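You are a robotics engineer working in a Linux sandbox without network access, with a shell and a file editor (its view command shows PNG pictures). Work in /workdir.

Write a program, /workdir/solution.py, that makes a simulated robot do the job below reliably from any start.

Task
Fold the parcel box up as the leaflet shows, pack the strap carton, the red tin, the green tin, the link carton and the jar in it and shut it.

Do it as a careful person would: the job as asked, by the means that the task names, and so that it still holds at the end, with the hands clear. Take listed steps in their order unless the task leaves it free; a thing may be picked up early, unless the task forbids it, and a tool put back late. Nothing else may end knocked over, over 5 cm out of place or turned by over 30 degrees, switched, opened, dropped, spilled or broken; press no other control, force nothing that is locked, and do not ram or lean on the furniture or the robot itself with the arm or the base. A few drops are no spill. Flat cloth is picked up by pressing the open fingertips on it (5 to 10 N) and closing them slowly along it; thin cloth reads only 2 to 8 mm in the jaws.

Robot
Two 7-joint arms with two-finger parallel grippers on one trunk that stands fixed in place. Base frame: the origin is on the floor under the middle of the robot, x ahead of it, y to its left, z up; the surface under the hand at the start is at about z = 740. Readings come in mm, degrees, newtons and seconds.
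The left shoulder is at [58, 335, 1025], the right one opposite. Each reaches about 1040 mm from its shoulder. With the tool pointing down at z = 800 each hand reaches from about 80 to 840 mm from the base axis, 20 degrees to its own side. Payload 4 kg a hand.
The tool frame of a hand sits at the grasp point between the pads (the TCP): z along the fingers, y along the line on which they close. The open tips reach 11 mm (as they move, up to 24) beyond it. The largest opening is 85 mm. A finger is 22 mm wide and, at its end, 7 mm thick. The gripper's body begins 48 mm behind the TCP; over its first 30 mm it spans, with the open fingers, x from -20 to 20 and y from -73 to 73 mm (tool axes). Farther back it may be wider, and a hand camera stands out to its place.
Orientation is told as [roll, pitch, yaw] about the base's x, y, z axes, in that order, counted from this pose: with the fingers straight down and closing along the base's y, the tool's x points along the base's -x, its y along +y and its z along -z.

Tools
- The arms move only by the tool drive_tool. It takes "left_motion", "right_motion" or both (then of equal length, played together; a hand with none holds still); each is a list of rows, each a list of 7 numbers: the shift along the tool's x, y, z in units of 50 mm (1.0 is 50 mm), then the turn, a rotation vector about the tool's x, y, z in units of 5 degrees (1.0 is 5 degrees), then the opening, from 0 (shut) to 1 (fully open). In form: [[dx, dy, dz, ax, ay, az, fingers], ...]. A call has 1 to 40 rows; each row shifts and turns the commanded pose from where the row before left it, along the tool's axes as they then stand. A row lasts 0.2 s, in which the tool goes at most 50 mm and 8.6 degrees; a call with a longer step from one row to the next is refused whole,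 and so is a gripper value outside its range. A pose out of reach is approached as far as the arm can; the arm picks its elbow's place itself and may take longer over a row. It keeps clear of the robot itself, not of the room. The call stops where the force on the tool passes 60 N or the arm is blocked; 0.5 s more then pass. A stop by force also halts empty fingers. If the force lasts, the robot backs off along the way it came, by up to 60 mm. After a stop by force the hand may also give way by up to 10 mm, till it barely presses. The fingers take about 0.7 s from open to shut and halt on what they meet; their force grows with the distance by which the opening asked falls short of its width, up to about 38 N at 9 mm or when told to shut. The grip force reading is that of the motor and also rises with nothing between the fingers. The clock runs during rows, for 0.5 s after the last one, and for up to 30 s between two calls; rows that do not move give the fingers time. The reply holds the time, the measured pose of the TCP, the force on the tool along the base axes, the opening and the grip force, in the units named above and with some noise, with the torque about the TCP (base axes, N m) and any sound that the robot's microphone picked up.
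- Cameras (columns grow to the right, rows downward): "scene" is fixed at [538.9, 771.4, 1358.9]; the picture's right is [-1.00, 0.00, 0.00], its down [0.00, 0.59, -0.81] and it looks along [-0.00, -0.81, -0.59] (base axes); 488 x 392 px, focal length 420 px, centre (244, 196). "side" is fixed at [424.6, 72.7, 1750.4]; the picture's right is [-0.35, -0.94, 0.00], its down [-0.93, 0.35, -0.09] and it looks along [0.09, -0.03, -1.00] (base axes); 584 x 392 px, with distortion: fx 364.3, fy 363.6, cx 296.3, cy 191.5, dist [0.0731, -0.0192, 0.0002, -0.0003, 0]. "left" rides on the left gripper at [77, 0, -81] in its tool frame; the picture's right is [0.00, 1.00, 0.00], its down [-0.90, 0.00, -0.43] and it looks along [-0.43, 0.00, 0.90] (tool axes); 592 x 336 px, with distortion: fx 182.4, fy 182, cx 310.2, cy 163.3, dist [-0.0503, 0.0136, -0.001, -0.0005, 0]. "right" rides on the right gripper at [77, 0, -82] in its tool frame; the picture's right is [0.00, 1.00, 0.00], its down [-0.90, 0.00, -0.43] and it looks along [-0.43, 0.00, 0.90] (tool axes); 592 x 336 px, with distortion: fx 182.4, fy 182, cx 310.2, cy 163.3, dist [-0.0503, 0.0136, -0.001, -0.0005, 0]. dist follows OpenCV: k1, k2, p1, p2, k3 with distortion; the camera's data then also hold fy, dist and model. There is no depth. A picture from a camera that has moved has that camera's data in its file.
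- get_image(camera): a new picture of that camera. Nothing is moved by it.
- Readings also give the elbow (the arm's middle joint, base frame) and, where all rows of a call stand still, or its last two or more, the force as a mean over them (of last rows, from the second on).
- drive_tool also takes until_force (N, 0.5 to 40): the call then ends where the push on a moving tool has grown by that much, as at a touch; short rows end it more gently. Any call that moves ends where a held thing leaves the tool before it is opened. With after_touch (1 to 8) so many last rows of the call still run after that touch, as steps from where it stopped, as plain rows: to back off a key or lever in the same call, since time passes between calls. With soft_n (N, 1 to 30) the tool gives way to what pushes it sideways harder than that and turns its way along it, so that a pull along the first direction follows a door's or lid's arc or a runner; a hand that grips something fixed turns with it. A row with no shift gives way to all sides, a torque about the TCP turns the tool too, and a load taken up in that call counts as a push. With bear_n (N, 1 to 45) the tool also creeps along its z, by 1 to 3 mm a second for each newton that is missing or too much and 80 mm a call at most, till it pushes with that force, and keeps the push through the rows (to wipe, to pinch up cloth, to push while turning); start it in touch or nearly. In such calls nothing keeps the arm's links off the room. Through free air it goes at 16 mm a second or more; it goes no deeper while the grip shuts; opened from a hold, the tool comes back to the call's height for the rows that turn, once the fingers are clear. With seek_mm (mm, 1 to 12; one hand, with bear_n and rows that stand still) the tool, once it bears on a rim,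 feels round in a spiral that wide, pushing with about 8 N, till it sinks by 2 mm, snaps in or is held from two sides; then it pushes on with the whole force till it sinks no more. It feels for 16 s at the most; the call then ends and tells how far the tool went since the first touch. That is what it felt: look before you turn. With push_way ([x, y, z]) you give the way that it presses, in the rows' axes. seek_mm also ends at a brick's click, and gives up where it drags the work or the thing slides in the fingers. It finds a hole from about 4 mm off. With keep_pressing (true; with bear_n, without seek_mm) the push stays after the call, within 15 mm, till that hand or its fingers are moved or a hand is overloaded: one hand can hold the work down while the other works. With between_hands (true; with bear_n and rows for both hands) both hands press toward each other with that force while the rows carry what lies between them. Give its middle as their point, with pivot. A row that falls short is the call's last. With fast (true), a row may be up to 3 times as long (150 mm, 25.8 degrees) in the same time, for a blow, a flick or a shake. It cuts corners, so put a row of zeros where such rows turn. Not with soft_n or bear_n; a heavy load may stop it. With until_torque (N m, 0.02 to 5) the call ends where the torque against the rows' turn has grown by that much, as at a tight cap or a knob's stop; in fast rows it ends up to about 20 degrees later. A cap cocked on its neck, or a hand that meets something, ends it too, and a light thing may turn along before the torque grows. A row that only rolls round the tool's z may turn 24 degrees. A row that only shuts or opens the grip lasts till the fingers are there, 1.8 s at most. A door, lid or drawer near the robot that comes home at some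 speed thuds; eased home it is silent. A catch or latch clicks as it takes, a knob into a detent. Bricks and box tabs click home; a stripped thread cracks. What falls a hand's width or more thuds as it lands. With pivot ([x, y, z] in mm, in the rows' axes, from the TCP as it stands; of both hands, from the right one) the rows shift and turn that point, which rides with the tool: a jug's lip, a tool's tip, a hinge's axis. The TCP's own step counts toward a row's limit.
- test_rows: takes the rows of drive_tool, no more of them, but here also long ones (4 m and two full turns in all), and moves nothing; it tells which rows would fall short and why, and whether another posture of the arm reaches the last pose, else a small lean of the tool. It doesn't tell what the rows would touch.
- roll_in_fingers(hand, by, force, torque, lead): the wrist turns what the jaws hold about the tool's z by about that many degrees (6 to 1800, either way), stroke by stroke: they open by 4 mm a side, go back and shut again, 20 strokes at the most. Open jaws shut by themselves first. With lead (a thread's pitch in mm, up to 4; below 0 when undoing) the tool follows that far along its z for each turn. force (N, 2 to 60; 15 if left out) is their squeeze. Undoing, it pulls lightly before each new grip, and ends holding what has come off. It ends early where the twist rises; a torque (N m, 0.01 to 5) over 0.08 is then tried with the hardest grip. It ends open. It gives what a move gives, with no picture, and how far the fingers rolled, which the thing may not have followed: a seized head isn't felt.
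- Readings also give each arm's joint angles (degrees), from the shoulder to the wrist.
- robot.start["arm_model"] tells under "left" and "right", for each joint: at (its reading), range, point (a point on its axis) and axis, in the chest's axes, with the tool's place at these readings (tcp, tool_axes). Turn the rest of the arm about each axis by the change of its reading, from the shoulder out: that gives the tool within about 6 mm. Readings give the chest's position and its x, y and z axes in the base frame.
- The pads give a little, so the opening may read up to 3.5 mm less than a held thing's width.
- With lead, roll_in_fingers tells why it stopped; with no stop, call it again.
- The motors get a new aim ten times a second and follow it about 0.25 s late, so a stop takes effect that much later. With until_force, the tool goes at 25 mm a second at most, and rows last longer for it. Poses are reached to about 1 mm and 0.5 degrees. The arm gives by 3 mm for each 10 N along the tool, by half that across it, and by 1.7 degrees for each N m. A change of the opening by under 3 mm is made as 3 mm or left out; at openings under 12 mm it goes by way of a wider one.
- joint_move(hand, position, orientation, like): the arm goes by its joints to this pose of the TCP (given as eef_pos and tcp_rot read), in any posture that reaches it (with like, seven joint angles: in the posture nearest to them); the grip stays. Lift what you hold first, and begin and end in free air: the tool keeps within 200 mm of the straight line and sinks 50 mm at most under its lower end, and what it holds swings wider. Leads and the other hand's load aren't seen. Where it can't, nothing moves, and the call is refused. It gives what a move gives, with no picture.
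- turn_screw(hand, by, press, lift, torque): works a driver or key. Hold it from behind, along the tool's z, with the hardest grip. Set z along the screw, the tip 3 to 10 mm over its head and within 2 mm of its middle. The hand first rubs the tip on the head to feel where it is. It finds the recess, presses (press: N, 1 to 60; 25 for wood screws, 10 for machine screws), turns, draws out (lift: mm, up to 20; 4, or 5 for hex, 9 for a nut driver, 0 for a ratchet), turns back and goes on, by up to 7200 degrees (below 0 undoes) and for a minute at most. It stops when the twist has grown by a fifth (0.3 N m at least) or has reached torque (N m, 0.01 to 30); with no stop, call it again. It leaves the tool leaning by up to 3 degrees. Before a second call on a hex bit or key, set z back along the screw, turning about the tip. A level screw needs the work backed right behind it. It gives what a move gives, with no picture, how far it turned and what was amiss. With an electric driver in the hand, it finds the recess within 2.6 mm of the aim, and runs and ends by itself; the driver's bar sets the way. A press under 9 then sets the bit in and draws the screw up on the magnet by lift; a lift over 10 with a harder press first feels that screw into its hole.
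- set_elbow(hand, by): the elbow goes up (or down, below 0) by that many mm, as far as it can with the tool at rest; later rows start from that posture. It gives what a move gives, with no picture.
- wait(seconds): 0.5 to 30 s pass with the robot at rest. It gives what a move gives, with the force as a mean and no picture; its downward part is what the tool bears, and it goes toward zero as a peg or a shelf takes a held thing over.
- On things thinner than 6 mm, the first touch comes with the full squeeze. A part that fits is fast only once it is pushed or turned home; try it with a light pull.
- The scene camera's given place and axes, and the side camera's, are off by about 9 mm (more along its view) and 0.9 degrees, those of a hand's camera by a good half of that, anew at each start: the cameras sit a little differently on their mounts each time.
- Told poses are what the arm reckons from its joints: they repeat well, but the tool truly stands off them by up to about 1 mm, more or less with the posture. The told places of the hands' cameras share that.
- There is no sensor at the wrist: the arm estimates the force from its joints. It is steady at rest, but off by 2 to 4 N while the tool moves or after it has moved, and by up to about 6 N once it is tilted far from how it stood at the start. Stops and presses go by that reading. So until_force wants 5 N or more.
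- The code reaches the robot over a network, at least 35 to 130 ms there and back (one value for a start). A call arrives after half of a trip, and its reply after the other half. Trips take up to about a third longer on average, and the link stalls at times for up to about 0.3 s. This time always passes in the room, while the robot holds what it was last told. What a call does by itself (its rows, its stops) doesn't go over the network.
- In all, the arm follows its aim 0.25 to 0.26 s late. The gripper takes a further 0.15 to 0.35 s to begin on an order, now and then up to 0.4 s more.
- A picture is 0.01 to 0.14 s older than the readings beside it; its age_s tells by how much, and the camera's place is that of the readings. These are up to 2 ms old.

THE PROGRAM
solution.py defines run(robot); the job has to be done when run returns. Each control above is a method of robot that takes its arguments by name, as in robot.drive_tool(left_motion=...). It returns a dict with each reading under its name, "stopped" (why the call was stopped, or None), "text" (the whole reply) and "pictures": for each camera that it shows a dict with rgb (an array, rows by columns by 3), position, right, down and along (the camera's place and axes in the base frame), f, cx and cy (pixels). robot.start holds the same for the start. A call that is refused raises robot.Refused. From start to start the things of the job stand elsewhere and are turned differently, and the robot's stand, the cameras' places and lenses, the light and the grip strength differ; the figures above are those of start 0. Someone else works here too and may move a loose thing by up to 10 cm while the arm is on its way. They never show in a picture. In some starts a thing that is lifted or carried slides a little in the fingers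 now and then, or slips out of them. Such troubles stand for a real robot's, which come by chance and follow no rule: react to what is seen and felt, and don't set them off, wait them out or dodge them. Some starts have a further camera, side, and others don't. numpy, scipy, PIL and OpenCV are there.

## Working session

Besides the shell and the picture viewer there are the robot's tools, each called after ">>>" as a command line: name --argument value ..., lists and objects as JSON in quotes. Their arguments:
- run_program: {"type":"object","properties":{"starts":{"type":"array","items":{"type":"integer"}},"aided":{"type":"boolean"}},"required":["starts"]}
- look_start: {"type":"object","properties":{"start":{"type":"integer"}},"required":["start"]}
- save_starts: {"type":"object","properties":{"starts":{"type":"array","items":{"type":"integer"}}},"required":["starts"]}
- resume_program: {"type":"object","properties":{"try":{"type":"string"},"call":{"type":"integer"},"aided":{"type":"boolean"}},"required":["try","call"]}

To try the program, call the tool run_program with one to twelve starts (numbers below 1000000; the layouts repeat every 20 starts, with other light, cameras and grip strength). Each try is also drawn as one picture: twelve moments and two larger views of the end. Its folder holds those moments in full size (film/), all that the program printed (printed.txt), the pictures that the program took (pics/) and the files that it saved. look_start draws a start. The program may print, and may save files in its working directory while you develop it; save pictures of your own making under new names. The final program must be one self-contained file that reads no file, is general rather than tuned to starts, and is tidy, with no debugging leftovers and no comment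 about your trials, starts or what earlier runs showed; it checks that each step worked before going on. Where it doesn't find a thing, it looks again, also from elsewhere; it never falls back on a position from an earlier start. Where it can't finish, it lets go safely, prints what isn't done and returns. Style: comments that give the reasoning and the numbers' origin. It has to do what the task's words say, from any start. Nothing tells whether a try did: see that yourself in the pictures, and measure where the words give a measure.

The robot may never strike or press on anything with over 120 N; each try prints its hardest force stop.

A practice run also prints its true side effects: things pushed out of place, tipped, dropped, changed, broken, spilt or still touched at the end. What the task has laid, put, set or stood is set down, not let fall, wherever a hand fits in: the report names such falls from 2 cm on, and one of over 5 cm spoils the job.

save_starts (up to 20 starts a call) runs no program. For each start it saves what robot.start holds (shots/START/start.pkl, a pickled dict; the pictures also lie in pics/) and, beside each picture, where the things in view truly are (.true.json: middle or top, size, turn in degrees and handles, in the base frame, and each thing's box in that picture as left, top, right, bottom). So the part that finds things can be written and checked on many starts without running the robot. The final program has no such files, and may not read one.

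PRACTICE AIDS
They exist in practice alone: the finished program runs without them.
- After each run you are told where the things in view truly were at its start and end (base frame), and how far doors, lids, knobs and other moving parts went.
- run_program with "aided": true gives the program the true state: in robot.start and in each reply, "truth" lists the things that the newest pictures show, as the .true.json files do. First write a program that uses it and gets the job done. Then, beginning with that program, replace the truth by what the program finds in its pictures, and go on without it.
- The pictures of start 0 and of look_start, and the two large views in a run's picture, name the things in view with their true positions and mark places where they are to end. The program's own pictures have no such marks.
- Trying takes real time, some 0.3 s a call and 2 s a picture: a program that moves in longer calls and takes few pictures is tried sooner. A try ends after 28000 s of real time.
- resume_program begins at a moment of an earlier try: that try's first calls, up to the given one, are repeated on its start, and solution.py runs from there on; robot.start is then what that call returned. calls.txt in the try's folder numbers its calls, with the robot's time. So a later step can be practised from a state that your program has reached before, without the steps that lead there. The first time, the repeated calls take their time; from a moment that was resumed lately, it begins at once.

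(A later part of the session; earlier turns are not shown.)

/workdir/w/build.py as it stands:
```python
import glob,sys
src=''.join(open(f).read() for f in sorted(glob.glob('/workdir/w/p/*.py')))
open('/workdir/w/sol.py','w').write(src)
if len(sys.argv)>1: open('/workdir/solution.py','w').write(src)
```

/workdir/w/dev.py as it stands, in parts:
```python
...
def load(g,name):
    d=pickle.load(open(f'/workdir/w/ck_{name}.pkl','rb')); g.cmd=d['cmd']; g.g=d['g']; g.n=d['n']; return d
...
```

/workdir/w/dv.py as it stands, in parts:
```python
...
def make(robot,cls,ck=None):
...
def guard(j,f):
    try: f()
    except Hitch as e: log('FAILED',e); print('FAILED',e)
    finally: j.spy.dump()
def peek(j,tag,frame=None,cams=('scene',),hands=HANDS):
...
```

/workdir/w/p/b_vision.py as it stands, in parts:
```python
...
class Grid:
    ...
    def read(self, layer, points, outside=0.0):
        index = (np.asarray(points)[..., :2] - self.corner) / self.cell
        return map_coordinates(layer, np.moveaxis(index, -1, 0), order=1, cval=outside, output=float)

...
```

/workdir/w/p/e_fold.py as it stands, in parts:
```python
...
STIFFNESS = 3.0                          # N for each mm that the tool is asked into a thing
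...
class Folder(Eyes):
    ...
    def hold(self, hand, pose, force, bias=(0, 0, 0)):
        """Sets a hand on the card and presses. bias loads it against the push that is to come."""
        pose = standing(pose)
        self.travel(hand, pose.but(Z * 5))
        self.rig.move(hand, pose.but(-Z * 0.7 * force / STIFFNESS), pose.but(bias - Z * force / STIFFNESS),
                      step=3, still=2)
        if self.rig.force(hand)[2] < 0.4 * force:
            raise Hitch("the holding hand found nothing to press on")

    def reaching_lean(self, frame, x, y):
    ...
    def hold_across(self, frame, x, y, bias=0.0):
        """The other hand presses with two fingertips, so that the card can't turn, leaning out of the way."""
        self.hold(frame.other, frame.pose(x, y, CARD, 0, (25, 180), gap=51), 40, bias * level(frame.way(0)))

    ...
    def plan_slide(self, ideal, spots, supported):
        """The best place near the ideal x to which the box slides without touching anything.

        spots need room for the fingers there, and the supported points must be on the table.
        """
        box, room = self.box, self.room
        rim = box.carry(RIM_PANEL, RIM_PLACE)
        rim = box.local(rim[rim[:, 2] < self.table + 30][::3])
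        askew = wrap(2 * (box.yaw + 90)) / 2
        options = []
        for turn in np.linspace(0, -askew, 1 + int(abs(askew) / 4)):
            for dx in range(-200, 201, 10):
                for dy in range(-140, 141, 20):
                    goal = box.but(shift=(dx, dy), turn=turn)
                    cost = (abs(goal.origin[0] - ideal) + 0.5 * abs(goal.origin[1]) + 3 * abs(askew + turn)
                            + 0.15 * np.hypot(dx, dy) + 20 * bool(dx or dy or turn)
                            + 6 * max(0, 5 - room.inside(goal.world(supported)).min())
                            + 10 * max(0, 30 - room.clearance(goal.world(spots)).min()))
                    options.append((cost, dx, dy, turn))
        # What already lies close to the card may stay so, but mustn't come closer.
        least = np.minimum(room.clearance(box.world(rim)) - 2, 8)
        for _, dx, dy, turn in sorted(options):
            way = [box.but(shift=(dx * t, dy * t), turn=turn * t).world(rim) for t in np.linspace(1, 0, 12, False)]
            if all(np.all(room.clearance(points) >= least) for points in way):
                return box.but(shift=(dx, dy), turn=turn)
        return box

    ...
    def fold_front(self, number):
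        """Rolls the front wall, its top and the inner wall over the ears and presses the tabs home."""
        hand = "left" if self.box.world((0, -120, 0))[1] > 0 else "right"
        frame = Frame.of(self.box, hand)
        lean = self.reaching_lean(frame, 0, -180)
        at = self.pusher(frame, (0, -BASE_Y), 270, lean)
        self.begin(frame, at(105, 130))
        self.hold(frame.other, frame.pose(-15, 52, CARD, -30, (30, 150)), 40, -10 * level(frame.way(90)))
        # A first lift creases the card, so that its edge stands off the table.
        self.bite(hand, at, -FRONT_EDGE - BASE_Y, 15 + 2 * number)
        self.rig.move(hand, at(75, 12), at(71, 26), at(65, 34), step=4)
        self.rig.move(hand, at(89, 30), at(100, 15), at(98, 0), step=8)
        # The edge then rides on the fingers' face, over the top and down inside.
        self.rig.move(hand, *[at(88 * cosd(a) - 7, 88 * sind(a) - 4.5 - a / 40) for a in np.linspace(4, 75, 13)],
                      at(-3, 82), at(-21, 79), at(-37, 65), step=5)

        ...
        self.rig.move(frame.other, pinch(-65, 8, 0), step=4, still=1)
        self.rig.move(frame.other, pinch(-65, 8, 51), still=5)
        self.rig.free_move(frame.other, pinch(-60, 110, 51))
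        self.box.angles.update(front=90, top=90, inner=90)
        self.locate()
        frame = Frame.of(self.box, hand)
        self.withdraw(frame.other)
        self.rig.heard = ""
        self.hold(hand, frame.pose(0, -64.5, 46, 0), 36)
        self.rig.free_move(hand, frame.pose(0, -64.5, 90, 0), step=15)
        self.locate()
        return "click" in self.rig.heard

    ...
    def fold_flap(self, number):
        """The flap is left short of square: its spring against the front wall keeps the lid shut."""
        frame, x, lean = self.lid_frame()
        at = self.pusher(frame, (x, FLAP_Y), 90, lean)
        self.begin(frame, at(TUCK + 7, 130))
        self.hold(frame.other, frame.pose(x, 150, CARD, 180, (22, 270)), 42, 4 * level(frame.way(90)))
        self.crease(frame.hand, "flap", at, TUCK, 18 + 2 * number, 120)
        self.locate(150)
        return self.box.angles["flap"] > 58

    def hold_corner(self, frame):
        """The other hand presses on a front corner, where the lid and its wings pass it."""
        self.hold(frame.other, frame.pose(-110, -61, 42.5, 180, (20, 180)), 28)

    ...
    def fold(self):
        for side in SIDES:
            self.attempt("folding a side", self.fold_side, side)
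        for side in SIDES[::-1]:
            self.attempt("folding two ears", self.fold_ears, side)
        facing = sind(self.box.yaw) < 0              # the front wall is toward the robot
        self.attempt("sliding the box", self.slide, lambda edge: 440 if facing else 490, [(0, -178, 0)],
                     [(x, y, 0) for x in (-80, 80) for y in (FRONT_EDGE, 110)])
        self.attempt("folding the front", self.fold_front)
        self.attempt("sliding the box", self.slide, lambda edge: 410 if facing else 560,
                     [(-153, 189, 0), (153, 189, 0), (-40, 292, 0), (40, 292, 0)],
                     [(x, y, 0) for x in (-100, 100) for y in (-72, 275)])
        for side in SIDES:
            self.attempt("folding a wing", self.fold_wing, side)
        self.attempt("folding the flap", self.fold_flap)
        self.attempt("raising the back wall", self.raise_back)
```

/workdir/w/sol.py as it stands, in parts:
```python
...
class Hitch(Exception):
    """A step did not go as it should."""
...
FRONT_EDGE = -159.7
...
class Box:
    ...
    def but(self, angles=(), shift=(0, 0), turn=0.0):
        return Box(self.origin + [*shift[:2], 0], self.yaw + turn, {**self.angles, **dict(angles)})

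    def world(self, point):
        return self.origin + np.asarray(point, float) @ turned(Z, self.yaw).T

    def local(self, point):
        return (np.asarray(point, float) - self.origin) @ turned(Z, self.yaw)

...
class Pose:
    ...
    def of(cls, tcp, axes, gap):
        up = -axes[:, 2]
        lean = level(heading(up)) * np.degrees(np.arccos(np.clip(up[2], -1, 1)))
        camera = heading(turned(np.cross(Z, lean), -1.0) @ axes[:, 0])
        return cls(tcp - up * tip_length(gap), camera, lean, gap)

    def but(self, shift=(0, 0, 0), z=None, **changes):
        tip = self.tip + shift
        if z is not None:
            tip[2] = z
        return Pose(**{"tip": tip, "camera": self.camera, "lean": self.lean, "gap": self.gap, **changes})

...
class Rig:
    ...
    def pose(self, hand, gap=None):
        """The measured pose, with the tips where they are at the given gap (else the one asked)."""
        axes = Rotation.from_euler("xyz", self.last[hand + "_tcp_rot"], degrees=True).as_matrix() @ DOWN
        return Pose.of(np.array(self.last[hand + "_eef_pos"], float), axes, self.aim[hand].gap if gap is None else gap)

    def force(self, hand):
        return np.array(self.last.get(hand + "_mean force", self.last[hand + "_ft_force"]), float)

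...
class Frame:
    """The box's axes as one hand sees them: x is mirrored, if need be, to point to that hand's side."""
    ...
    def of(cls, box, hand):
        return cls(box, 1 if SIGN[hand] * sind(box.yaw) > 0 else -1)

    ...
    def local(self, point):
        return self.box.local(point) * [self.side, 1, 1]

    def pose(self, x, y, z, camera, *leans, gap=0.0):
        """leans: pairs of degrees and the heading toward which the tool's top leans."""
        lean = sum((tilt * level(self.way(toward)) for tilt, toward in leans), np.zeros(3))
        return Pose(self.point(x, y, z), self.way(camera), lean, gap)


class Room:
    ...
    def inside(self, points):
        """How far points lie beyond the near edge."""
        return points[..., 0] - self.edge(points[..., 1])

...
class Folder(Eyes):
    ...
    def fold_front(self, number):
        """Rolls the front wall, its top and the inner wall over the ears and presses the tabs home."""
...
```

>>> resume_program --try "runs/043_start0" --call 74 --aided true

```text
start 0: the program ran to its end; ended at 728 s after 261 calls; force stops 0; side effects: none; picture: runs/044_start0/film.png
truly, at the start (base frame, mm): parcel box middle [448.0, 89.0, 741.0], turned -124.0 degrees; strap carton middle [559.0, 292.0, 749.0], turned -64.0 degrees; parcel box inside top [449.0, 88.0, 743.0], turned -124.0 degrees; red tin middle [723.0, 312.0, 752.0], turned -42.0 degrees; green tin middle [434.0, -157.0, 752.0], turned 77.0 degrees; link carton middle [637.0, -208.0, 749.0], turned -95.0 degrees; jar middle [735.0, -154.0, 754.0], turned 5.0 degrees; parcel box left side middle [521.0, 194.0, 741.0], turned to 0.0 degrees (shut 90.0, open 0.0); parcel box left front ear middle [444.0, 247.0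, 741.0], turned to -0.0 degrees (shut 90.0, open 0.0); parcel box left back ear middle [595.0, 143.0, 741.0], turned to 0.0 degrees (shut 90.0, open 0.0); parcel box right lid wing middle [529.0, -110.0, 741.0], turned to 0.0 degrees (shut 90.0, open 0.0); parcel box front wall middle [373.0, 140.0, 741.0], turned to -0.0 degrees (shut 90.0, open 0.0); parcel box wall top middle [353.0, 154.0, 741.0], turned to -0.0 degrees (shut 90.0, open 0.0); parcel box inner wall middle [333.0, 168.0, 741.0], turned to -0.0 degrees (shut 90.0, open 0.0); parcel box right back ear middle [450.0, -68.0, 741.0], turned to 0.0 degrees (shut 90.0, open 0.0); parcel box back wall middle [523.0, 37.0, 741.0], turned to -0.0 degrees (shut 90.0, open 0.0)
truly, at the end (base frame, mm): parcel box middle [470.0, -1.0, 742.0], turned -89.0 degrees; strap carton middle [559.0, 292.0, 749.0], turned -64.0 degrees; parcel box inside top [472.0, -1.0, 743.0], turned -89.0 degrees; red tin middle [723.0, 312.0, 752.0], turned -42.0 degrees; green tin middle [434.0, -157.0, 752.0], turned 77.0 degrees; link carton middle [637.0, -208.0, 749.0], turned -95.0 degrees; jar middle [735.0, -154.0, 754.0], turned 5.0 degrees; parcel box left back ear middle [538.0, 84.0, 765.0], turned to 82.2 degrees (shut 90.0, open 0.0); parcel box left side middle [469.0, 108.0, 763.0], turned to 84.9 degrees (shut 90.0, open 0.0); parcel box left front ear middle [401.0, 80.0, 765.0], turned to 83.4 degrees (shut 90.0, open 0.0); parcel box back wall middle [561.0, 0.0, 742.0], turned to -0.1 degrees (shut 90.0, open 0.0); parcel box right back ear middle [540.0, -84.0, 765.0], turned to 83.5 degrees (shut 90.0, open 0.0); parcel box front wall middle [380.0, -2.0, 742.0], turned to 0.0 degrees (shut 90.0, open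 0.0); parcel box right front ear middle [403.0, -83.0, 765.0], turned to 83.6 degrees (shut 90.0, open 0.0); parcel box right side middle [472.0, -109.0, 763.0], turned to 84.6 degrees (shut 90.0, open 0.0); parcel box wall top middle [355.0, -2.0, 742.0], turned to 0.0 degrees (shut 90.0, open 0.0)
truly, parts that move: parcel box left side turns from 90 (shut) to 0 (open) degrees: 0 at the start, 0 to 144 on the way, 84.9 at the end; parcel box left front ear turns from 90 (shut) to 0 (open) degrees: -0 at the start, -22.3 to 142 on the way, 83.4 at the end; parcel box left back ear turns from 90 (shut) to 0 (open) degrees: 0 at the start, -22.3 to 141 on the way, 82.2 at the end; parcel box right lid wing turns from 90 (shut) to 0 (open) degrees: 0 at the start, 0 to 0 on the way, 0 at the end; parcel box front wall turns from 90 (shut) to 0 (open) degrees: -0 at the start, -0 to 0.2 on the way, 0 at the end; parcel box wall top turns from 90 (shut) to 0 (open) degrees: -0 at the start, -0 to 0.1 on the way, 0 at the end; parcel box inner wall turns from 90 (shut) to 0 (open) degrees: -0 at the start, -0.1 to 0.1 on the way, -0.1 at the end; parcel box right back ear turns from 90 (shut) to 0 (open) degrees: 0 at the start, -22.7 to 142.8 on the way, 83.5 at the end
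folding the front: the holding hand found nothing to press on
folding the front: the holding hand found nothing to press on
folding the front: the holding hand found nothing to press on
FAILED folding the front did not work
```

```bash
cd /workdir/w; cat ../runs/044*/log.txt | grep -v "held thing left"; cat ../runs/044*/printed.txt | tail
```

```text
STEP 3 call 74 t=171 folding two ears [1]
  pic1 n100 share 1.00 box [449.9  90.3] 235.6 err [-0.4  1.1] 0.4 S+=86(85) FE+=87(84) BE+=84(84)
STEP 4 call 100 t=252 folding two ears [-1]
  pic3 n124 share 1.00 box [450.3  91.6] 235.8 err [0.1 0.9] 0.2 S-=86(85) FE-=87(83) BE-=85(83)
STEP 5 call 124 t=329 sliding the box []
  pic7 n137 share 1.00 box [450.   91.9] 235.9 err [0.2 1.4] 0.1
  pic9 n151 share 1.00 box [470.5  -8.5] 270.3 err [0.5 1.5] -0.3
STEP 6 call 151 t=378 folding the front []
  pic11 n179 share 0.70 box [470.2  -4.6] 270.2 err [0.4 0.8] -0.2 front=92(0)
  pic13 n185 share 0.73 box [470.3  -4.4] 270.1 err [0.6 0.7] -0.1 front=92(0)
  pic15 n191 share 0.73 box [470.2  -4.5] 270.2 err [0.5 0.8] -0.2
 HITCH the holding hand found nothing to press on ['File "/workdir/w/sol.py", line 946, in fold_front']
  pic17 n200 share 0.72 box [470.1  -4.8] 270.2 err [0.3 0.9] -0.2 front=93(0)
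  pic19 n206 share 0.73 box [470.2  -4.5] 270.2 err [0.5 0.8] -0.2 front=93(0)
  pic21 n212 share 0.74 box [470.2  -4.5] 270.2 err [0.5 0.8] -0.2
 RETRY 1
  pic23 n240 share 0.71 box [469.8  -2.5] 270.3 err [0.6 1.2] -0.3 front=92(0)
  pic25 n246 share 0.72 box [469.8  -2.2] 270.2 err [0.8 1.2] -0.2 front=92(0)
  pic27 n252 share 0.74 box [469.7  -2.3] 270.3 err [0.7 1.3] -0.3
 HITCH the holding hand found nothing to press on ['File "/workdir/w/sol.py", line 946, in fold_front']
  pic29 n261 share 0.74 box [469.7  -2.6] 270.3 err [0.5 1.3] -0.3 front=93(0) top=90(0)
  pic31 n267 share 0.77 box [469.7  -2.4] 270.3 err [0.6 1.3] -0.3 front=94(0)
  pic33 n273 share 0.77 box [469.6  -2.4] 270.3 err [0.6 1.4] -0.3
 RETRY 2
  pic35 n301 share 0.71 box [469.3  -0.1] 270.7 err [0.9 0.7] 0.3 front=92(0) top=90(0)
  pic37 n307 share 0.72 box [469.4   0.2] 270.6 err [1.2 0.6] 0.4 front=92(0)
  pic39 n313 share 0.74 box [469.3   0.1] 270.7 err [1.1 0.7] 0.3
 HITCH the holding hand found nothing to press on ['File "/workdir/w/sol.py", line 946, in fold_front']
  pic41 n323 share 0.73 box [469.7  -0.9] 270.7 err [0.1 0.3] 0.3 front=94(0) top=90(0)
  pic43 n329 share 0.75 box [469.7  -1.2] 270.8 err [-0.2  0.3] 0.2 front=94(0) top=90(0)
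  pic45 n335 share 0.76 box [469.8  -1. ] 270.8 err [-0.   0.2] 0.2 front=94(0) top=90(0)
FAILED folding the front did not work
folding the front: the holding hand found nothing to press on
folding the front: the holding hand found nothing to press on
folding the front: the holding hand found nothing to press on
FAILED folding the front did not work
```

```bash
cd /workdir/w; python3 - <<'EOF'
import pickle,sol
d=pickle.load(open('../runs/044_start0/ck6.pkl','rb')); r=d['job']['room']; print(r.edge, d['job']['box'].origin)
EOF
cat > ../solution.py <<'EOF'
import sys; sys.path.insert(0,'/workdir/w')
from dv import *
def run(robot):
    j=make(robot,Folder,'/workdir/runs/044_start0/ck6.pkl')
    frame=Frame.of(j.box,'right')
    mv=j.rig.move
    def move(h,*w,**k):
        mv(h,*w,**k); peek(j,frame.local(w[-1].tip),frame)
        if j.spy.n>170: raise SystemExit
    j.rig.move=move
    try: j.fold_front(0)
    except SystemExit: pass
EOF
```

```text
 
0.00885 x + 305.5 [470.54278782  -8.48120776 740.        ]
```

>>> resume_program --try "runs/044_start0" --call 151 --aided true

```text
start 0: the program ran to its end; ended at 412 s after 21 calls; force stops 0; side effects: post is still touched; picture: runs/045_start0/film.png
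truly, at the start (base frame, mm): parcel box middle [448.0, 89.0, 741.0], turned -124.0 degrees; strap carton middle [559.0, 292.0, 749.0], turned -64.0 degrees; parcel box inside top [449.0, 88.0, 743.0], turned -124.0 degrees; red tin middle [723.0, 312.0, 752.0], turned -42.0 degrees; green tin middle [434.0, -157.0, 752.0], turned 77.0 degrees; link carton middle [637.0, -208.0, 749.0], turned -95.0 degrees; jar middle [735.0, -154.0, 754.0], turned 5.0 degrees; parcel box left side middle [521.0, 194.0, 741.0], turned to 0.0 degrees (shut 90.0, open 0.0); parcel box left front ear middle [444.0, 247.0, 741.0], turned to -0.0 degrees (shut 90.0, open 0.0); parcel box left back ear middle [595.0, 143.0, 741.0], turned to 0.0 degrees (shut 90.0, open 0.0); parcel box right lid wing middle [529.0, -110.0, 741.0], turned to 0.0 degrees (shut 90.0, open 0.0); parcel box front wall middle [373.0, 140.0, 741.0], turned to -0.0 degrees (shut 90.0, open 0.0); parcel box wall top middle [353.0, 154.0, 741.0], turned to -0.0 degrees (shut 90.0, open 0.0); parcel box inner wall middle [333.0, 168.0, 741.0], turned to -0.0 degrees (shut 90.0, open 0.0); parcel box right back ear middle [450.0, -68.0, 741.0], turned to 0.0 degrees (shut 90.0, open 0.0); parcel box back wall middle [523.0, 37.0, 741.0], turned to -0.0 degrees (shut 90.0, open 0.0)
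truly, at the end (base frame, mm): parcel box middle [469.0, -10.0, 741.0], turned -90.0 degrees; strap carton middle [559.0, 292.0, 749.0], turned -64.0 degrees; parcel box inside top [471.0, -10.0, 743.0], turned -90.0 degrees; red tin middle [723.0, 312.0, 752.0], turned -42.0 degrees; green tin middle [434.0, -157.0, 752.0], turned 77.0 degrees; link carton middle [637.0, -208.0, 749.0], turned -95.0 degrees; jar middle [735.0, -154.0, 754.0], turned 5.0 degrees; parcel box back wall middle [560.0, -9.0, 741.0], turned to 0.1 degrees (shut 90.0, open 0.0); parcel box left back ear middle [538.0, 75.0, 765.0], turned to 82.6 degrees (shut 90.0, open 0.0); parcel box front wall middle [379.0, -10.0, 742.0], turned to -0.0 degrees (shut 90.0, open 0.0); parcel box right front ear middle [401.0, -92.0, 765.0], turned to 83.7 degrees (shut 90.0, open 0.0); parcel box left front ear middle [400.0, 72.0, 765.0], turned to 83.2 degrees (shut 90.0, open 0.0); parcel box left side middle [469.0, 99.0, 763.0], turned to 84.8 degrees (shut 90.0, open 0.0); parcel box wall top middle [354.0, -10.0, 742.0], turned to -0.0 degrees (shut 90.0, open 0.0); parcel box right back ear middle [538.0, -94.0, 765.0], turned to 83.7 degrees (shut 90.0, open 0.0); parcel box right side middle [470.0, -118.0, 763.0], turned to 84.7 degrees (shut 90.0, open 0.0)
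truly, parts that move: parcel box left side turns from 90 (shut) to 0 (open) degrees: 0 at the start, 0 to 92.2 on the way, 84.8 at the end; parcel box left front ear turns from 90 (shut) to 0 (open) degrees: -0 at the start, -8.8 to 142 on the way, 83.2 at the end; parcel box left back ear turns from 90 (shut) to 0 (open) degrees: 0 at the start, -8.8 to 141 on the way, 82.6 at the end; parcel box right lid wing turns from 90 (shut) to 0 (open) degrees: 0 at the start, 0 to 0 on the way, 0 at the end; parcel box front wall turns from 90 (shut) to 0 (open) degrees: -0 at the start, -0 to 0.2 on the way, -0 at the end; parcel box wall top turns from 90 (shut) to 0 (open) degrees: -0 at the start, -0 to -0 on the way, -0 at the end; parcel box inner wall turns from 90 (shut) to 0 (open) degrees: -0 at the start, -0 to -0 on the way, -0 at the end; parcel box right back ear turns from 90 (shut) to 0 (open) degrees: 0 at the start, -8.9 to 142.8 on the way, 83.7 at the end
```

```bash
cd /workdir/w; cat ../runs/045*/log.txt | grep -v "held thing left"; ls ../runs/045*/pics
```

```text
  [  -0.  -181.   130.2] n153 r[  -0.6 -182.   130.7] F[ 1.6 -0.7  2. ] | [0.5 1.5 2. ] -0.3 t0 S-=85 FE-=83 S+=85 FE+=84
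  [-15.   52.   13.5] n155 l[-14.8  53.5  13.4] F[-0.2 -0.6  1.1] r[  -0.6 -181.8  130.7] F[ 1.8 -0.3  1.7] | [0.5 1.5 2. ] -0.3 t0 S-=85 FE-=83 BE-=83 S+=85 BE+=84
  [-15.   42.   -4.8] n157 l[-14.3  52.5   7.6] F[-1.8  5.3 18.9] r[  -0.6 -182.   130.8] F[ 1.8 -0.4  1.7] | [0.5 0.5 1. ] -0.3 t0 S-=85 FE-=83 BE-=83 S+=85 BE+=84
  [  -0.  -173.7    6.2] n159 l[-14.2  52.3   7.6] F[-2.1  4.4 19.9] r[   0.2 -174.5    6.8] F[-0.1 -1.6  2.4] | [0.5 0.5 1. ] -0.3 t0 S-=85 FE-=83 BE-=83 BE+=84
  [  -0.  -171.7   -2.3] n161 l[-14.3  52.    7.6] F[-2.1  4.5 19.8] r[  -0.3 -172.4   -1.6] F[ 1.3 -1.6  1.3] | [ 0.5 -0.5  1. ] -0.3 t0 S-=85 FE-=83 BE-=83 BE+=84
  [  -0.  -151.7   -2.3] n163 l[-14.1  51.6   7.8] F[-1.8  4.6 19.3] r[  -0.6 -170.5   -1.2] F[  0.6 -24.9   8.9] | [ 0.5 -0.5  1. ] -0.3 t0 S-=85 FE-=83 BE-=83 BE+=84
  [  -0.  -141.    34.2] n165 l[-14.   51.3   7.8] F[-2.1  4.  20. ] r[  -0.9 -141.5   34.4] F[-0.4 -1.6 -0.3] | [ 0.5 -0.5  1. ] -0.3 t0 S-=85 FE-=83 BE-=83 FE+=84 BE+=84
  [  -0.  -174.     0.2] n167 l[-14.1  51.2   7.8] F[-1.9  3.7 20.3] r[  -0.4 -175.8    0.5] F[ 2.4 -1.7  3.5] | [ 1.5 -0.6  1. ] -0.3 t0 S-=85 FE-=83 BE-=83 BE+=84
  [  0.  -39.   65.2] n170 l[-14.   51.    7.5] F[-1.7  3.2 20. ] r[  0.  -40.2  65.3] F[ 0.4 -1.1  1.3] | [ 1.5 -1.6  1. ] -0.3 t0 S-=85 FE-=83 BE-=83 FE+=84 BE+=84
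  [ -0.  -29.   23.2] n172 l[-14.   50.9   7.5] F[-2.1  3.4 19.7] r[ -0.1 -30.1  23.4] F[ 1.2 -1.5  2.2] | [ 1.5 -1.6  1. ] -0.3 t0 S-=85 FE-=83 BE-=83 S+=85 FE+=84 BE+=84
189_right.json
189_right.png
191_scene.json
191_scene.png
193_scene.json
193_scene.png
195_scene.json
195_scene.png
197_scene.json
197_scene.png
199_scene.json
199_scene.png
201_scene.json
201_scene.png
203_scene.json
203_scene.png
205_scene.json
205_scene.png
208_scene.json
208_scene.png
210_scene.json
210_scene.png
```

```bash
cd /workdir/w; python3 - <<'EOF'
e=open('p/e_fold.py').read()
e=e.replace('''        self.rig.move(hand, pose.but(-Z * 0.7 * force / STIFFNESS), pose.but(bias - Z * force / STIFFNESS),
                      step=3, still=2)
        if self.rig.force(hand)[2] < 0.4 * force:
            raise Hitch("the holding hand found nothing to press on")
''','''        self.rig.move(hand, pose.but(-Z * force / STIFFNESS), step=3, still=3)
        felt = self.rig.force(hand)[2]
        if felt < 0.3 * force:
            raise Hitch("the holding hand found nothing to press on")
        # A leaning hand is softer, so the rest of the way goes by the force that the first part gave.
        self.rig.move(hand, pose.but(bias - Z * force / STIFFNESS * min(force / felt, 2)), step=3, still=2)
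''')
e=e.replace("gap=51), 40, bias","gap=51), 34, bias").replace("(30, 150)), 40, -10","(30, 150)), 30, -10").replace("(22, 270)), 42, 4","(22, 270)), 34, 4").replace("(20, 180)), 28)","(20, 180)), 22)").replace("46, 0), 36)","46, 0), 32)")
e=e.replace("room.inside(goal.world(supported)).min())","room.inside(goal.world([*supported, *spots])).min() + 10)").replace("+ 6 * max(0, 5 - room","+ 20 * max(0, 5 - room")
e=e.replace("[(x, y, 0) for x in (-80, 80) for y in (FRONT_EDGE, 110)]","[(x, y, 0) for x in (-80, 80) for y in (-145, 110)]").replace("for y in (-72, 275)]","for y in (-60, 260)]")
e=e.replace("max(0, 5 - room.inside(goal.world([*supported, *spots])).min() + 10)","max(0, 15 - room.inside(goal.world([*supported, *spots])).min())")
open('p/e_fold.py','w').write(e)
EOF
python3 build.py
cat > ../solution.py <<'EOF'
import sys; sys.path.insert(0,'/workdir/w')
from dv import *
def run(robot):
    j=make(robot,Folder,'/workdir/runs/044_start0/ck5.pkl')
    guard(j,lambda:(j.fold()))
EOF
```

```text
(no output)
```

>>> resume_program --try "runs/044_start0" --call 124 --aided true

```text
start 0: the program ran to its end; ended at 708 s after 202 calls; force stops 0; side effects: none; picture: runs/046_start0/film.png
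truly, at the start (base frame, mm): parcel box middle [448.0, 89.0, 741.0], turned -124.0 degrees; strap carton middle [559.0, 292.0, 749.0], turned -64.0 degrees; parcel box inside top [449.0, 88.0, 743.0], turned -124.0 degrees; red tin middle [723.0, 312.0, 752.0], turned -42.0 degrees; green tin middle [434.0, -157.0, 752.0], turned 77.0 degrees; link carton middle [637.0, -208.0, 749.0], turned -95.0 degrees; jar middle [735.0, -154.0, 754.0], turned 5.0 degrees; parcel box left side middle [521.0, 194.0, 741.0], turned to 0.0 degrees (shut 90.0, open 0.0); parcel box left front ear middle [444.0, 247.0, 741.0], turned to -0.0 degrees (shut 90.0, open 0.0); parcel box left back ear middle [595.0, 143.0, 741.0], turned to 0.0 degrees (shut 90.0, open 0.0); parcel box right lid wing middle [529.0, -110.0, 741.0], turned to 0.0 degrees (shut 90.0, open 0.0); parcel box front wall middle [373.0, 140.0, 741.0], turned to -0.0 degrees (shut 90.0, open 0.0); parcel box wall top middle [353.0, 154.0, 741.0], turned to -0.0 degrees (shut 90.0, open 0.0); parcel box inner wall middle [333.0, 168.0, 741.0], turned to -0.0 degrees (shut 90.0, open 0.0); parcel box right back ear middle [450.0, -68.0, 741.0], turned to 0.0 degrees (shut 90.0, open 0.0); parcel box back wall middle [523.0, 37.0, 741.0], turned to -0.0 degrees (shut 90.0, open 0.0)
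truly, at the end (base frame, mm): parcel box middle [547.0, 23.0, 742.0], turned -87.0 degrees; strap carton middle [559.0, 292.0, 749.0], turned -64.0 degrees; parcel box inside top [549.0, 23.0, 744.0], turned -87.0 degrees; red tin middle [723.0, 312.0, 752.0], turned -42.0 degrees; green tin middle [434.0, -157.0, 752.0], turned 77.0 degrees; link carton middle [637.0, -208.0, 749.0], turned -95.0 degrees; jar middle [735.0, -154.0, 754.0], turned 5.0 degrees; parcel box inner wall middle [454.0, 17.0, 794.0], turned to 44.0 degrees (shut 90.0, open 0.0); parcel box left side middle [541.0, 131.0, 764.0], turned to 83.4 degrees (shut 90.0, open 0.0); parcel box left back ear middle [611.0, 111.0, 767.0], turned to 82.0 degrees (shut 90.0, open 0.0); parcel box left front ear middle [474.0, 101.0, 766.0], turned to 83.2 degrees (shut 90.0, open 0.0); parcel box wall top middle [444.0, 17.0, 772.0], turned to 34.9 degrees (shut 90.0, open 0.0); parcel box front wall middle [462.0, 18.0, 755.0], turned to 39.9 degrees (shut 90.0, open 0.0); parcel box back wall middle [638.0, 28.0, 743.0], turned to 1.5 degrees (shut 90.0, open 0.0); parcel box right back ear middle [621.0, -65.0, 771.0], turned to 83.1 degrees (shut 90.0, open 0.0); parcel box right front ear middle [478.0, -72.0, 771.0], turned to 70.7 degrees (shut 90.0, open 0.0)
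truly, parts that move: parcel box left side turns from 90 (shut) to 0 (open) degrees: 0 at the start, 0 to 92.2 on the way, 83.4 at the end; parcel box left front ear turns from 90 (shut) to 0 (open) degrees: -0 at the start, -8.8 to 142 on the way, 83.2 at the end; parcel box left back ear turns from 90 (shut) to 0 (open) degrees: 0 at the start, -8.8 to 141 on the way, 82 at the end; parcel box right lid wing turns from 90 (shut) to 0 (open) degrees: 0 at the start, 0 to 0.1 on the way, 0.1 at the end; parcel box front wall turns from 90 (shut) to 0 (open) degrees: -0 at the start, -0 to 91 on the way, 39.9 at the end; parcel box wall top turns from 90 (shut) to 0 (open) degrees: -0 at the start, -0 to 65.2 on the way, 34.9 at the end; parcel box inner wall turns from 90 (shut) to 0 (open) degrees: -0 at the start, -0 to 112.6 on the way, 44 at the end; parcel box right back ear turns from 90 (shut) to 0 (open) degrees: 0 at the start, -8.9 to 142.8 on the way, 83.1 at the end
folding the front: the box was not found
folding the front: the box was not found
FAILED folding the front did not work
```

```bash
cd /workdir/w; cat ../runs/046*/log.txt | grep -v "held thing left"
```

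```text
STEP 5 call 124 t=329 sliding the box []
  pic3 n137 share 1.00 box [450.1  91.9] 235.9 err [0.3 1.3] 0.1
  pic5 n150 share 1.00 box [502.  11.] 270.5 err [0.1 1. ] 0.5
STEP 6 call 150 t=371 folding the front []
  pic7 n179 share 0.70 box [481.6  10.3] 272.3 err [-0.6 26.4] -0.3 front=90(51) top=90(32) inner=90(66)
  pic9 n185 share 0.84 box [507.2  11.1] 272.4 err [-0.9  0.9] -0.4 front=90(51) top=90(32) inner=90(66)
  pic11 n196 share 0.71 box [479.   11.3] 272.2 err [ 0.3 26. ] -0.2 front=90(51) top=90(37) inner=90(66)
  pic13 n202 share 0.78 box [504.1  11.9] 272.3 err [-0.1  0.9] -0.3 front=90(51) top=90(37) inner=90(66)
  pic15 n208 share 0.78 box [504.1  12. ] 272.3 err [-0.   0.9] -0.3 front=90(51) top=90(37) inner=90(66)
 RETRY 1
  pic17 n237 share 0.47 box [495.8   2.1] 272.5 err [-9.3 37.7] -0.5 FE+=87(67) front=89(39) top=90(36) inner=90(38)
  pic19 n243 share 0.62 box [531.9  11.8] 272.5 err [-1.1  1.2] -0.5 FE+=87(67) front=91(39) top=90(36) inner=90(38)
  pic21 n249 share 0.52 box [531.9  13.2] 272.1 err [0.3 1.1] -0.1 FE+=87(67) front=91(39) top=90(36) inner=90(38)
 HITCH the box was not found ['File "/workdir/w/sol.py", line 944, in fold_front']
  pic23 n255 share 0.41 box [495.1  11.4] 272.6 err [ 0.1 38. ] -0.6 FE+=87(67) front=90(39) top=90(36) inner=90(38)
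  pic25 n261 share 0.63 box [532.   11.7] 272.5 err [-1.2  1. ] -0.5 FE+=87(67) front=91(39) top=90(36) inner=90(38)
  pic27 n267 share 0.67 box [532.1  12.1] 272.4 err [-0.8  0.9] -0.4 FE+=87(67) front=91(39) top=90(36) inner=90(38)
 RETRY 2
  pic29 n296 share 0.60 box [546.5  22.3] 273.3 err [-0.6  0.6] -0.3 FE+=86(71) front=91(40) top=90(35) inner=90(44)
  pic31 n302 share 0.55 box [546.7  22.8] 273.3 err [-0.2  0.4] -0.3 FE+=86(71) front=91(40) top=90(35) inner=90(44)
  pic33 n308 share 0.55 box [546.6  22.6] 273.2 err [-0.4  0.4] -0.2 FE+=86(71) front=92(40) top=90(35) inner=90(44)
 HITCH the box was not found ['File "/workdir/w/sol.py", line 944, in fold_front']
  pic35 n314 share 0.60 box [546.6  22.1] 273.3 err [-0.9  0.4] -0.3 FE+=86(71) front=91(40) top=90(35) inner=90(44)
  pic37 n320 share 0.55 box [546.8  22.5] 273.3 err [-0.4  0.3] -0.3 FE+=86(71) front=91(40) top=90(35) inner=90(44)
  pic39 n326 share 0.56 box [546.6  22.4] 273.2 err [-0.6  0.4] -0.2 FE+=86(71) front=92(40) top=90(35) inner=90(44)
FAILED folding the front did not work
```

```bash
cd /workdir/w; grep -l "pinched\|rolled" ../runs/*/printed.txt; for f in $(grep -l "pinched\|rolled" ../runs/*/printed.txt | tail -4); do echo == $f; grep -v TXT $f | cut -c1-200 | tail -22; done
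cat > ../solution.py <<'EOF'
import sys; sys.path.insert(0,'/workdir/w')
from dv import *
def run(robot):
    j=make(robot,Folder,'/workdir/runs/046_start0/ck6.pkl')
    frame=Frame.of(j.box,'left')
    mv=j.rig.move
    def move(h,*w,**k):
        for p in (w if len(w)<6 else [None]):
            mv(h,*([p] if p else w),**k); peek(j,frame.local((p or w[-1]).tip),frame,('scene','side'))
    j.rig.move=move
    def stop(*a): raise SystemExit
    j.locate=stop
    try: j.fold_front(0)
    except SystemExit: pass
EOF
```

```text
../runs/024_start17/printed.txt
../runs/025_start17/printed.txt
../runs/026_start17/printed.txt
== ../runs/024_start17/printed.txt
square 109 | [-0. -0.  2.] -94.0 0 Rs=86 Ls=85 Rb=86 Lf=83 Lb=86 Rf=84
up 120 [ -0.3 -26.   32.1] F [ 0.7 -2.7  8.4] g 0.0 | [0. 1. 1.] -93.0 0 I=52 T=64 F=91 Lf=95 Rf=95 Ls=86
CHECKPOINT rolled 024_start17 120
(-36, 16) 123 [  0.2 -27.3  16.9] F [ 1.3 -2.3  4.6] g 0.0 | [0. 1. 1.] -93.0 0 I=55 T=80 F=91 Lf=94 Rf=94 Ls=88
(-42, 8) 125 [ -0.1 -32.8   9.9] F [ 3.4 -1.5  7.1] g 0.0 | [1. 1. 1.] -93.0 0 I=59 T=88 F=88 Lf=89 Rf=89 Ls=89
(-48, 5) 127 [ -0.  -37.5   5.5] F [1.4 2.5 3.8] g 0.0 | [1. 1. 1.] -93.0 0 I=64 T=94 F=88 Lf=90 Rf=90 Ls=89
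(-56, 7) 129 [  0.5 -38.7   6.2] F [ 0.6 10.7 -1.9] g 0.0 | [1. 1. 1.] -93.0 0 I=65 T=94 F=88 Lf=90 Rf=90 Ls=90
[-10.5 -14.   38. ]
(-63, 10) 131 [  1.  -40.6   9.9] F [ 0.4 17.4 -2.6] g 0.0 | [1. 1. 1.] -93.0 0 I=66 T=94 F=88 Lf=90 Rf=90 Ls=90
[-11.6 -18.8  40. ]
(-70, 13) 133 [  1.4 -42.1  13.1] F [ 1.6 25.2 -3.8] g 0.0 | [2. 1. 1.] -93.0 0 I=67 T=93 F=88 Lf=90 Rf=90 Ls=90
[-10.9 -22.1  40.4]
(-77, 15) 135 [  1.1 -46.7  15. ] F [ 0.5 27.4 -4.1] g 0.0 | [ 3. -1.  1.] -94.0 0 I=81 T=84 F=88 Lf=90 Rf=90 Ls=90
[ -7.6 -23.5  38.7]
(-84, 15) 137 [  1.  -47.5  15.3] F [ 3.3 30.  -1. ] g 0.0 | [ 3. -1.  1.] -94.0 0 I=86 T=81 F=88 Lf=90 Rf=90 Ls=89
[ -7.4 -24.7  40.9]
rest 139 [  0.9 -27.5  69.4] F [-0.3 -1.4  0.5] g 0.0 | [4. 4. 1.] -95.0 0 I=46 T=53 F=51 Ls=85 Lf=83 Rf=84
CHECKPOINT over 024_start17 139
== ../runs/025_start17/printed.txt
246 122 [ -0.4 -34.8  14.5] F [1.8 1.8 5.1] g 0.0 | [ 1. -0.  1.] -93.0 0 I=58 T=87 F=87 Rf=89 Lf=89 Ls=89 Rs=89
there 125 [-65.6 -57.3 111.2] F [ 0.8  0.3 -0.4] g 51.5 | [  0. -12.   1.] -93.0 0 I=49 T=86 F=86 Rf=89 Lf=89 Rs=89 Ls=89
down 127 [-62.9 -57.9   8.6] F [ 1.3 -2.2  1.5] g 51.5 | [  1. -12.   1.] -94.0 0 Lf=89 I=48 T=87 F=87 Ls=89 Rf=89 Rs=89
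.35 129 [-63.  -59.9   8.6] F [-0.8 -1.5  0.4] g 32.0 | [ 1. -5.  3.] -94.0 1 Lf=89 I=73 T=77 F=87 Ls=88 Rf=89 Rs=88
.15 131 [-62.6 -64.3   8.9] F [-0.  -1.8  0.2] g 17.2 | [ 1. -2.  3.] -93.0 1 Lf=90 I=94 T=76 F=89 Ls=88 Rf=90 Rs=89
0 133 [-63.7 -67.1   8. ] F [ 0.4  0.3 -0.7] g 9.2 | [ 1. -1.  4.] -93.0 0 Lf=90 I=110 T=70 F=90 Ls=88 Rf=90 Rs=88
39.9
w off 135 [-63.6 -67.2   8. ] F [ 0.2  0.2 -0.8] g 9.2 | [ 1. -1.  4.] -93.0 0 Lf=90 I=110 F=90 T=70 Ls=88 Rf=90 Rs=88
CHECKPOINT pinched 025_start17 135
open 138 [-62.5 -62.3  90.8] F [ 1.   0.1 -0.1] g 51.2 | [ 1. -0.  2.] -93.0 0 T=70 Lf=90 I=108 F=90 Ls=88 Rf=90 Rs=88
== ../runs/026_start17/printed.txt
220 122 [ -0.6 -26.8  23.5] F [ 1.9 -1.3  4.4] g 0.0 | [ 1. -0.  1.] -93.0 0 I=52 T=77 F=90 Rf=93 Ls=88 Rs=88
down 126 [-63.7 -57.1  11.7] F [-0.1 -0.7 -0.1] g 68.6 | [ 1. -0.  1.] -93.0 0 Lf=89 I=50 T=82 F=87 Ls=88 Rf=89 Rs=88
0 128 [-63.7 -67.3  11.8] F [ 0.8  1.1 -2.3] g 9.2 | [ 1. -1.  8.] -93.0 0 Lf=90 I=109 T=71 F=90 Ls=89 Rf=90 Rs=89
37.5
6 131 [-64.1 -67.1   7. ] F [ 0.7 -2.4  0.9] g 9.2 | [ 1. -1.  3.] -93.0 0 Lf=90 I=109 F=90 T=71 Ls=89 Rf=90 Rs=89
2 133 [-63.7 -66.7   5.3] F [-0.1 -0.1  5. ] g 9.2 | [ 1. -1.  2.] -93.0 0 Lf=90 I=109 F=90 T=71 Ls=89 Rf=90 Rs=89
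-2 135 [-63.4 -66.5   5.2] F [ 0.2 -1.5 15.2] g 9.2 | [2. 0. 2.] -93.0 0 Lf=90 I=109 F=90 T=71 Ls=89 Rf=90 Rs=89
CHECKPOINT pinched 026_start17 136
open 139 [-63.6 -62.9  90.9] F [-0.3 -1.4 -0.3] g 50.8 | [ 1. -2.  2.] -94.0 0 T=71 I=108 F=90 Ls=88 Rf=90 Rs=89
```

>>> resume_program --try "runs/046_start0" --call 150 --aided true

```text
start 0: the program ran to its end; ended at 454 s after 121 calls; force stops 0; side effects: none; picture: runs/047_start0/film.png
truly, at the start (base frame, mm): parcel box middle [448.0, 89.0, 741.0], turned -124.0 degrees; strap carton middle [559.0, 292.0, 749.0], turned -64.0 degrees; parcel box inside top [449.0, 88.0, 743.0], turned -124.0 degrees; red tin middle [723.0, 312.0, 752.0], turned -42.0 degrees; green tin middle [434.0, -157.0, 752.0], turned 77.0 degrees; link carton middle [637.0, -208.0, 749.0], turned -95.0 degrees; jar middle [735.0, -154.0, 754.0], turned 5.0 degrees; parcel box left side middle [521.0, 194.0, 741.0], turned to 0.0 degrees (shut 90.0, open 0.0); parcel box left front ear middle [444.0, 247.0, 741.0], turned to -0.0 degrees (shut 90.0, open 0.0); parcel box left back ear middle [595.0, 143.0, 741.0], turned to 0.0 degrees (shut 90.0, open 0.0); parcel box right lid wing middle [529.0, -110.0, 741.0], turned to 0.0 degrees (shut 90.0, open 0.0); parcel box front wall middle [373.0, 140.0, 741.0], turned to -0.0 degrees (shut 90.0, open 0.0); parcel box wall top middle [353.0, 154.0, 741.0], turned to -0.0 degrees (shut 90.0, open 0.0); parcel box inner wall middle [333.0, 168.0, 741.0], turned to -0.0 degrees (shut 90.0, open 0.0); parcel box right back ear middle [450.0, -68.0, 741.0], turned to 0.0 degrees (shut 90.0, open 0.0); parcel box back wall middle [523.0, 37.0, 741.0], turned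 to -0.0 degrees (shut 90.0, open 0.0)
truly, at the end (base frame, mm): parcel box middle [508.0, 11.0, 741.0], turned -88.0 degrees; strap carton middle [559.0, 292.0, 749.0], turned -64.0 degrees; parcel box inside top [510.0, 11.0, 743.0], turned -88.0 degrees; red tin middle [723.0, 312.0, 752.0], turned -42.0 degrees; green tin middle [434.0, -157.0, 752.0], turned 77.0 degrees; link carton middle [637.0, -208.0, 749.0], turned -95.0 degrees; jar middle [735.0, -154.0, 754.0], turned 5.0 degrees; parcel box inner wall middle [429.0, 8.0, 793.0], turned to 67.9 degrees (shut 90.0, open 0.0); parcel box right front ear middle [443.0, -73.0, 765.0], turned to 84.0 degrees (shut 90.0, open 0.0); parcel box wall top middle [412.0, 7.0, 779.0], turned to 29.1 degrees (shut 90.0, open 0.0); parcel box front wall middle [426.0, 8.0, 758.0], turned to 51.6 degrees (shut 90.0, open 0.0); parcel box left side middle [504.0, 119.0, 763.0], turned to 84.7 degrees (shut 90.0, open 0.0); parcel box right side middle [512.0, -98.0, 763.0], turned to 84.8 degrees (shut 90.0, open 0.0); parcel box left front ear middle [436.0, 90.0, 765.0], turned to 83.3 degrees (shut 90.0, open 0.0); parcel box left back ear middle [574.0, 98.0, 765.0], turned to 82.4 degrees (shut 90.0, open 0.0); parcel box right back ear middle [580.0, -71.0, 765.0], turned to 83.6 degrees (shut 90.0, open 0.0)
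truly, parts that move: parcel box left side turns from 90 (shut) to 0 (open) degrees: 0 at the start, 0 to 89.8 on the way, 84.7 at the end; parcel box left front ear turns from 90 (shut) to 0 (open) degrees: -0 at the start, -0 to 100.4 on the way, 83.3 at the end; parcel box left back ear turns from 90 (shut) to 0 (open) degrees: 0 at the start, 0 to 82.6 on the way, 82.4 at the end; parcel box right lid wing turns from 90 (shut) to 0 (open) degrees: 0 at the start, 0 to 0.1 on the way, 0.1 at the end; parcel box front wall turns from 90 (shut) to 0 (open) degrees: -0 at the start, -0 to 91.6 on the way, 51.6 at the end; parcel box wall top turns from 90 (shut) to 0 (open) degrees: -0 at the start, -0 to 59.5 on the way, 29.1 at the end; parcel box inner wall turns from 90 (shut) to 0 (open) degrees: -0 at the start, -0 to 114.9 on the way, 67.9 at the end; parcel box right back ear turns from 90 (shut) to 0 (open) degrees: 0 at the start, 0 to 83.9 on the way, 83.6 at the end
```

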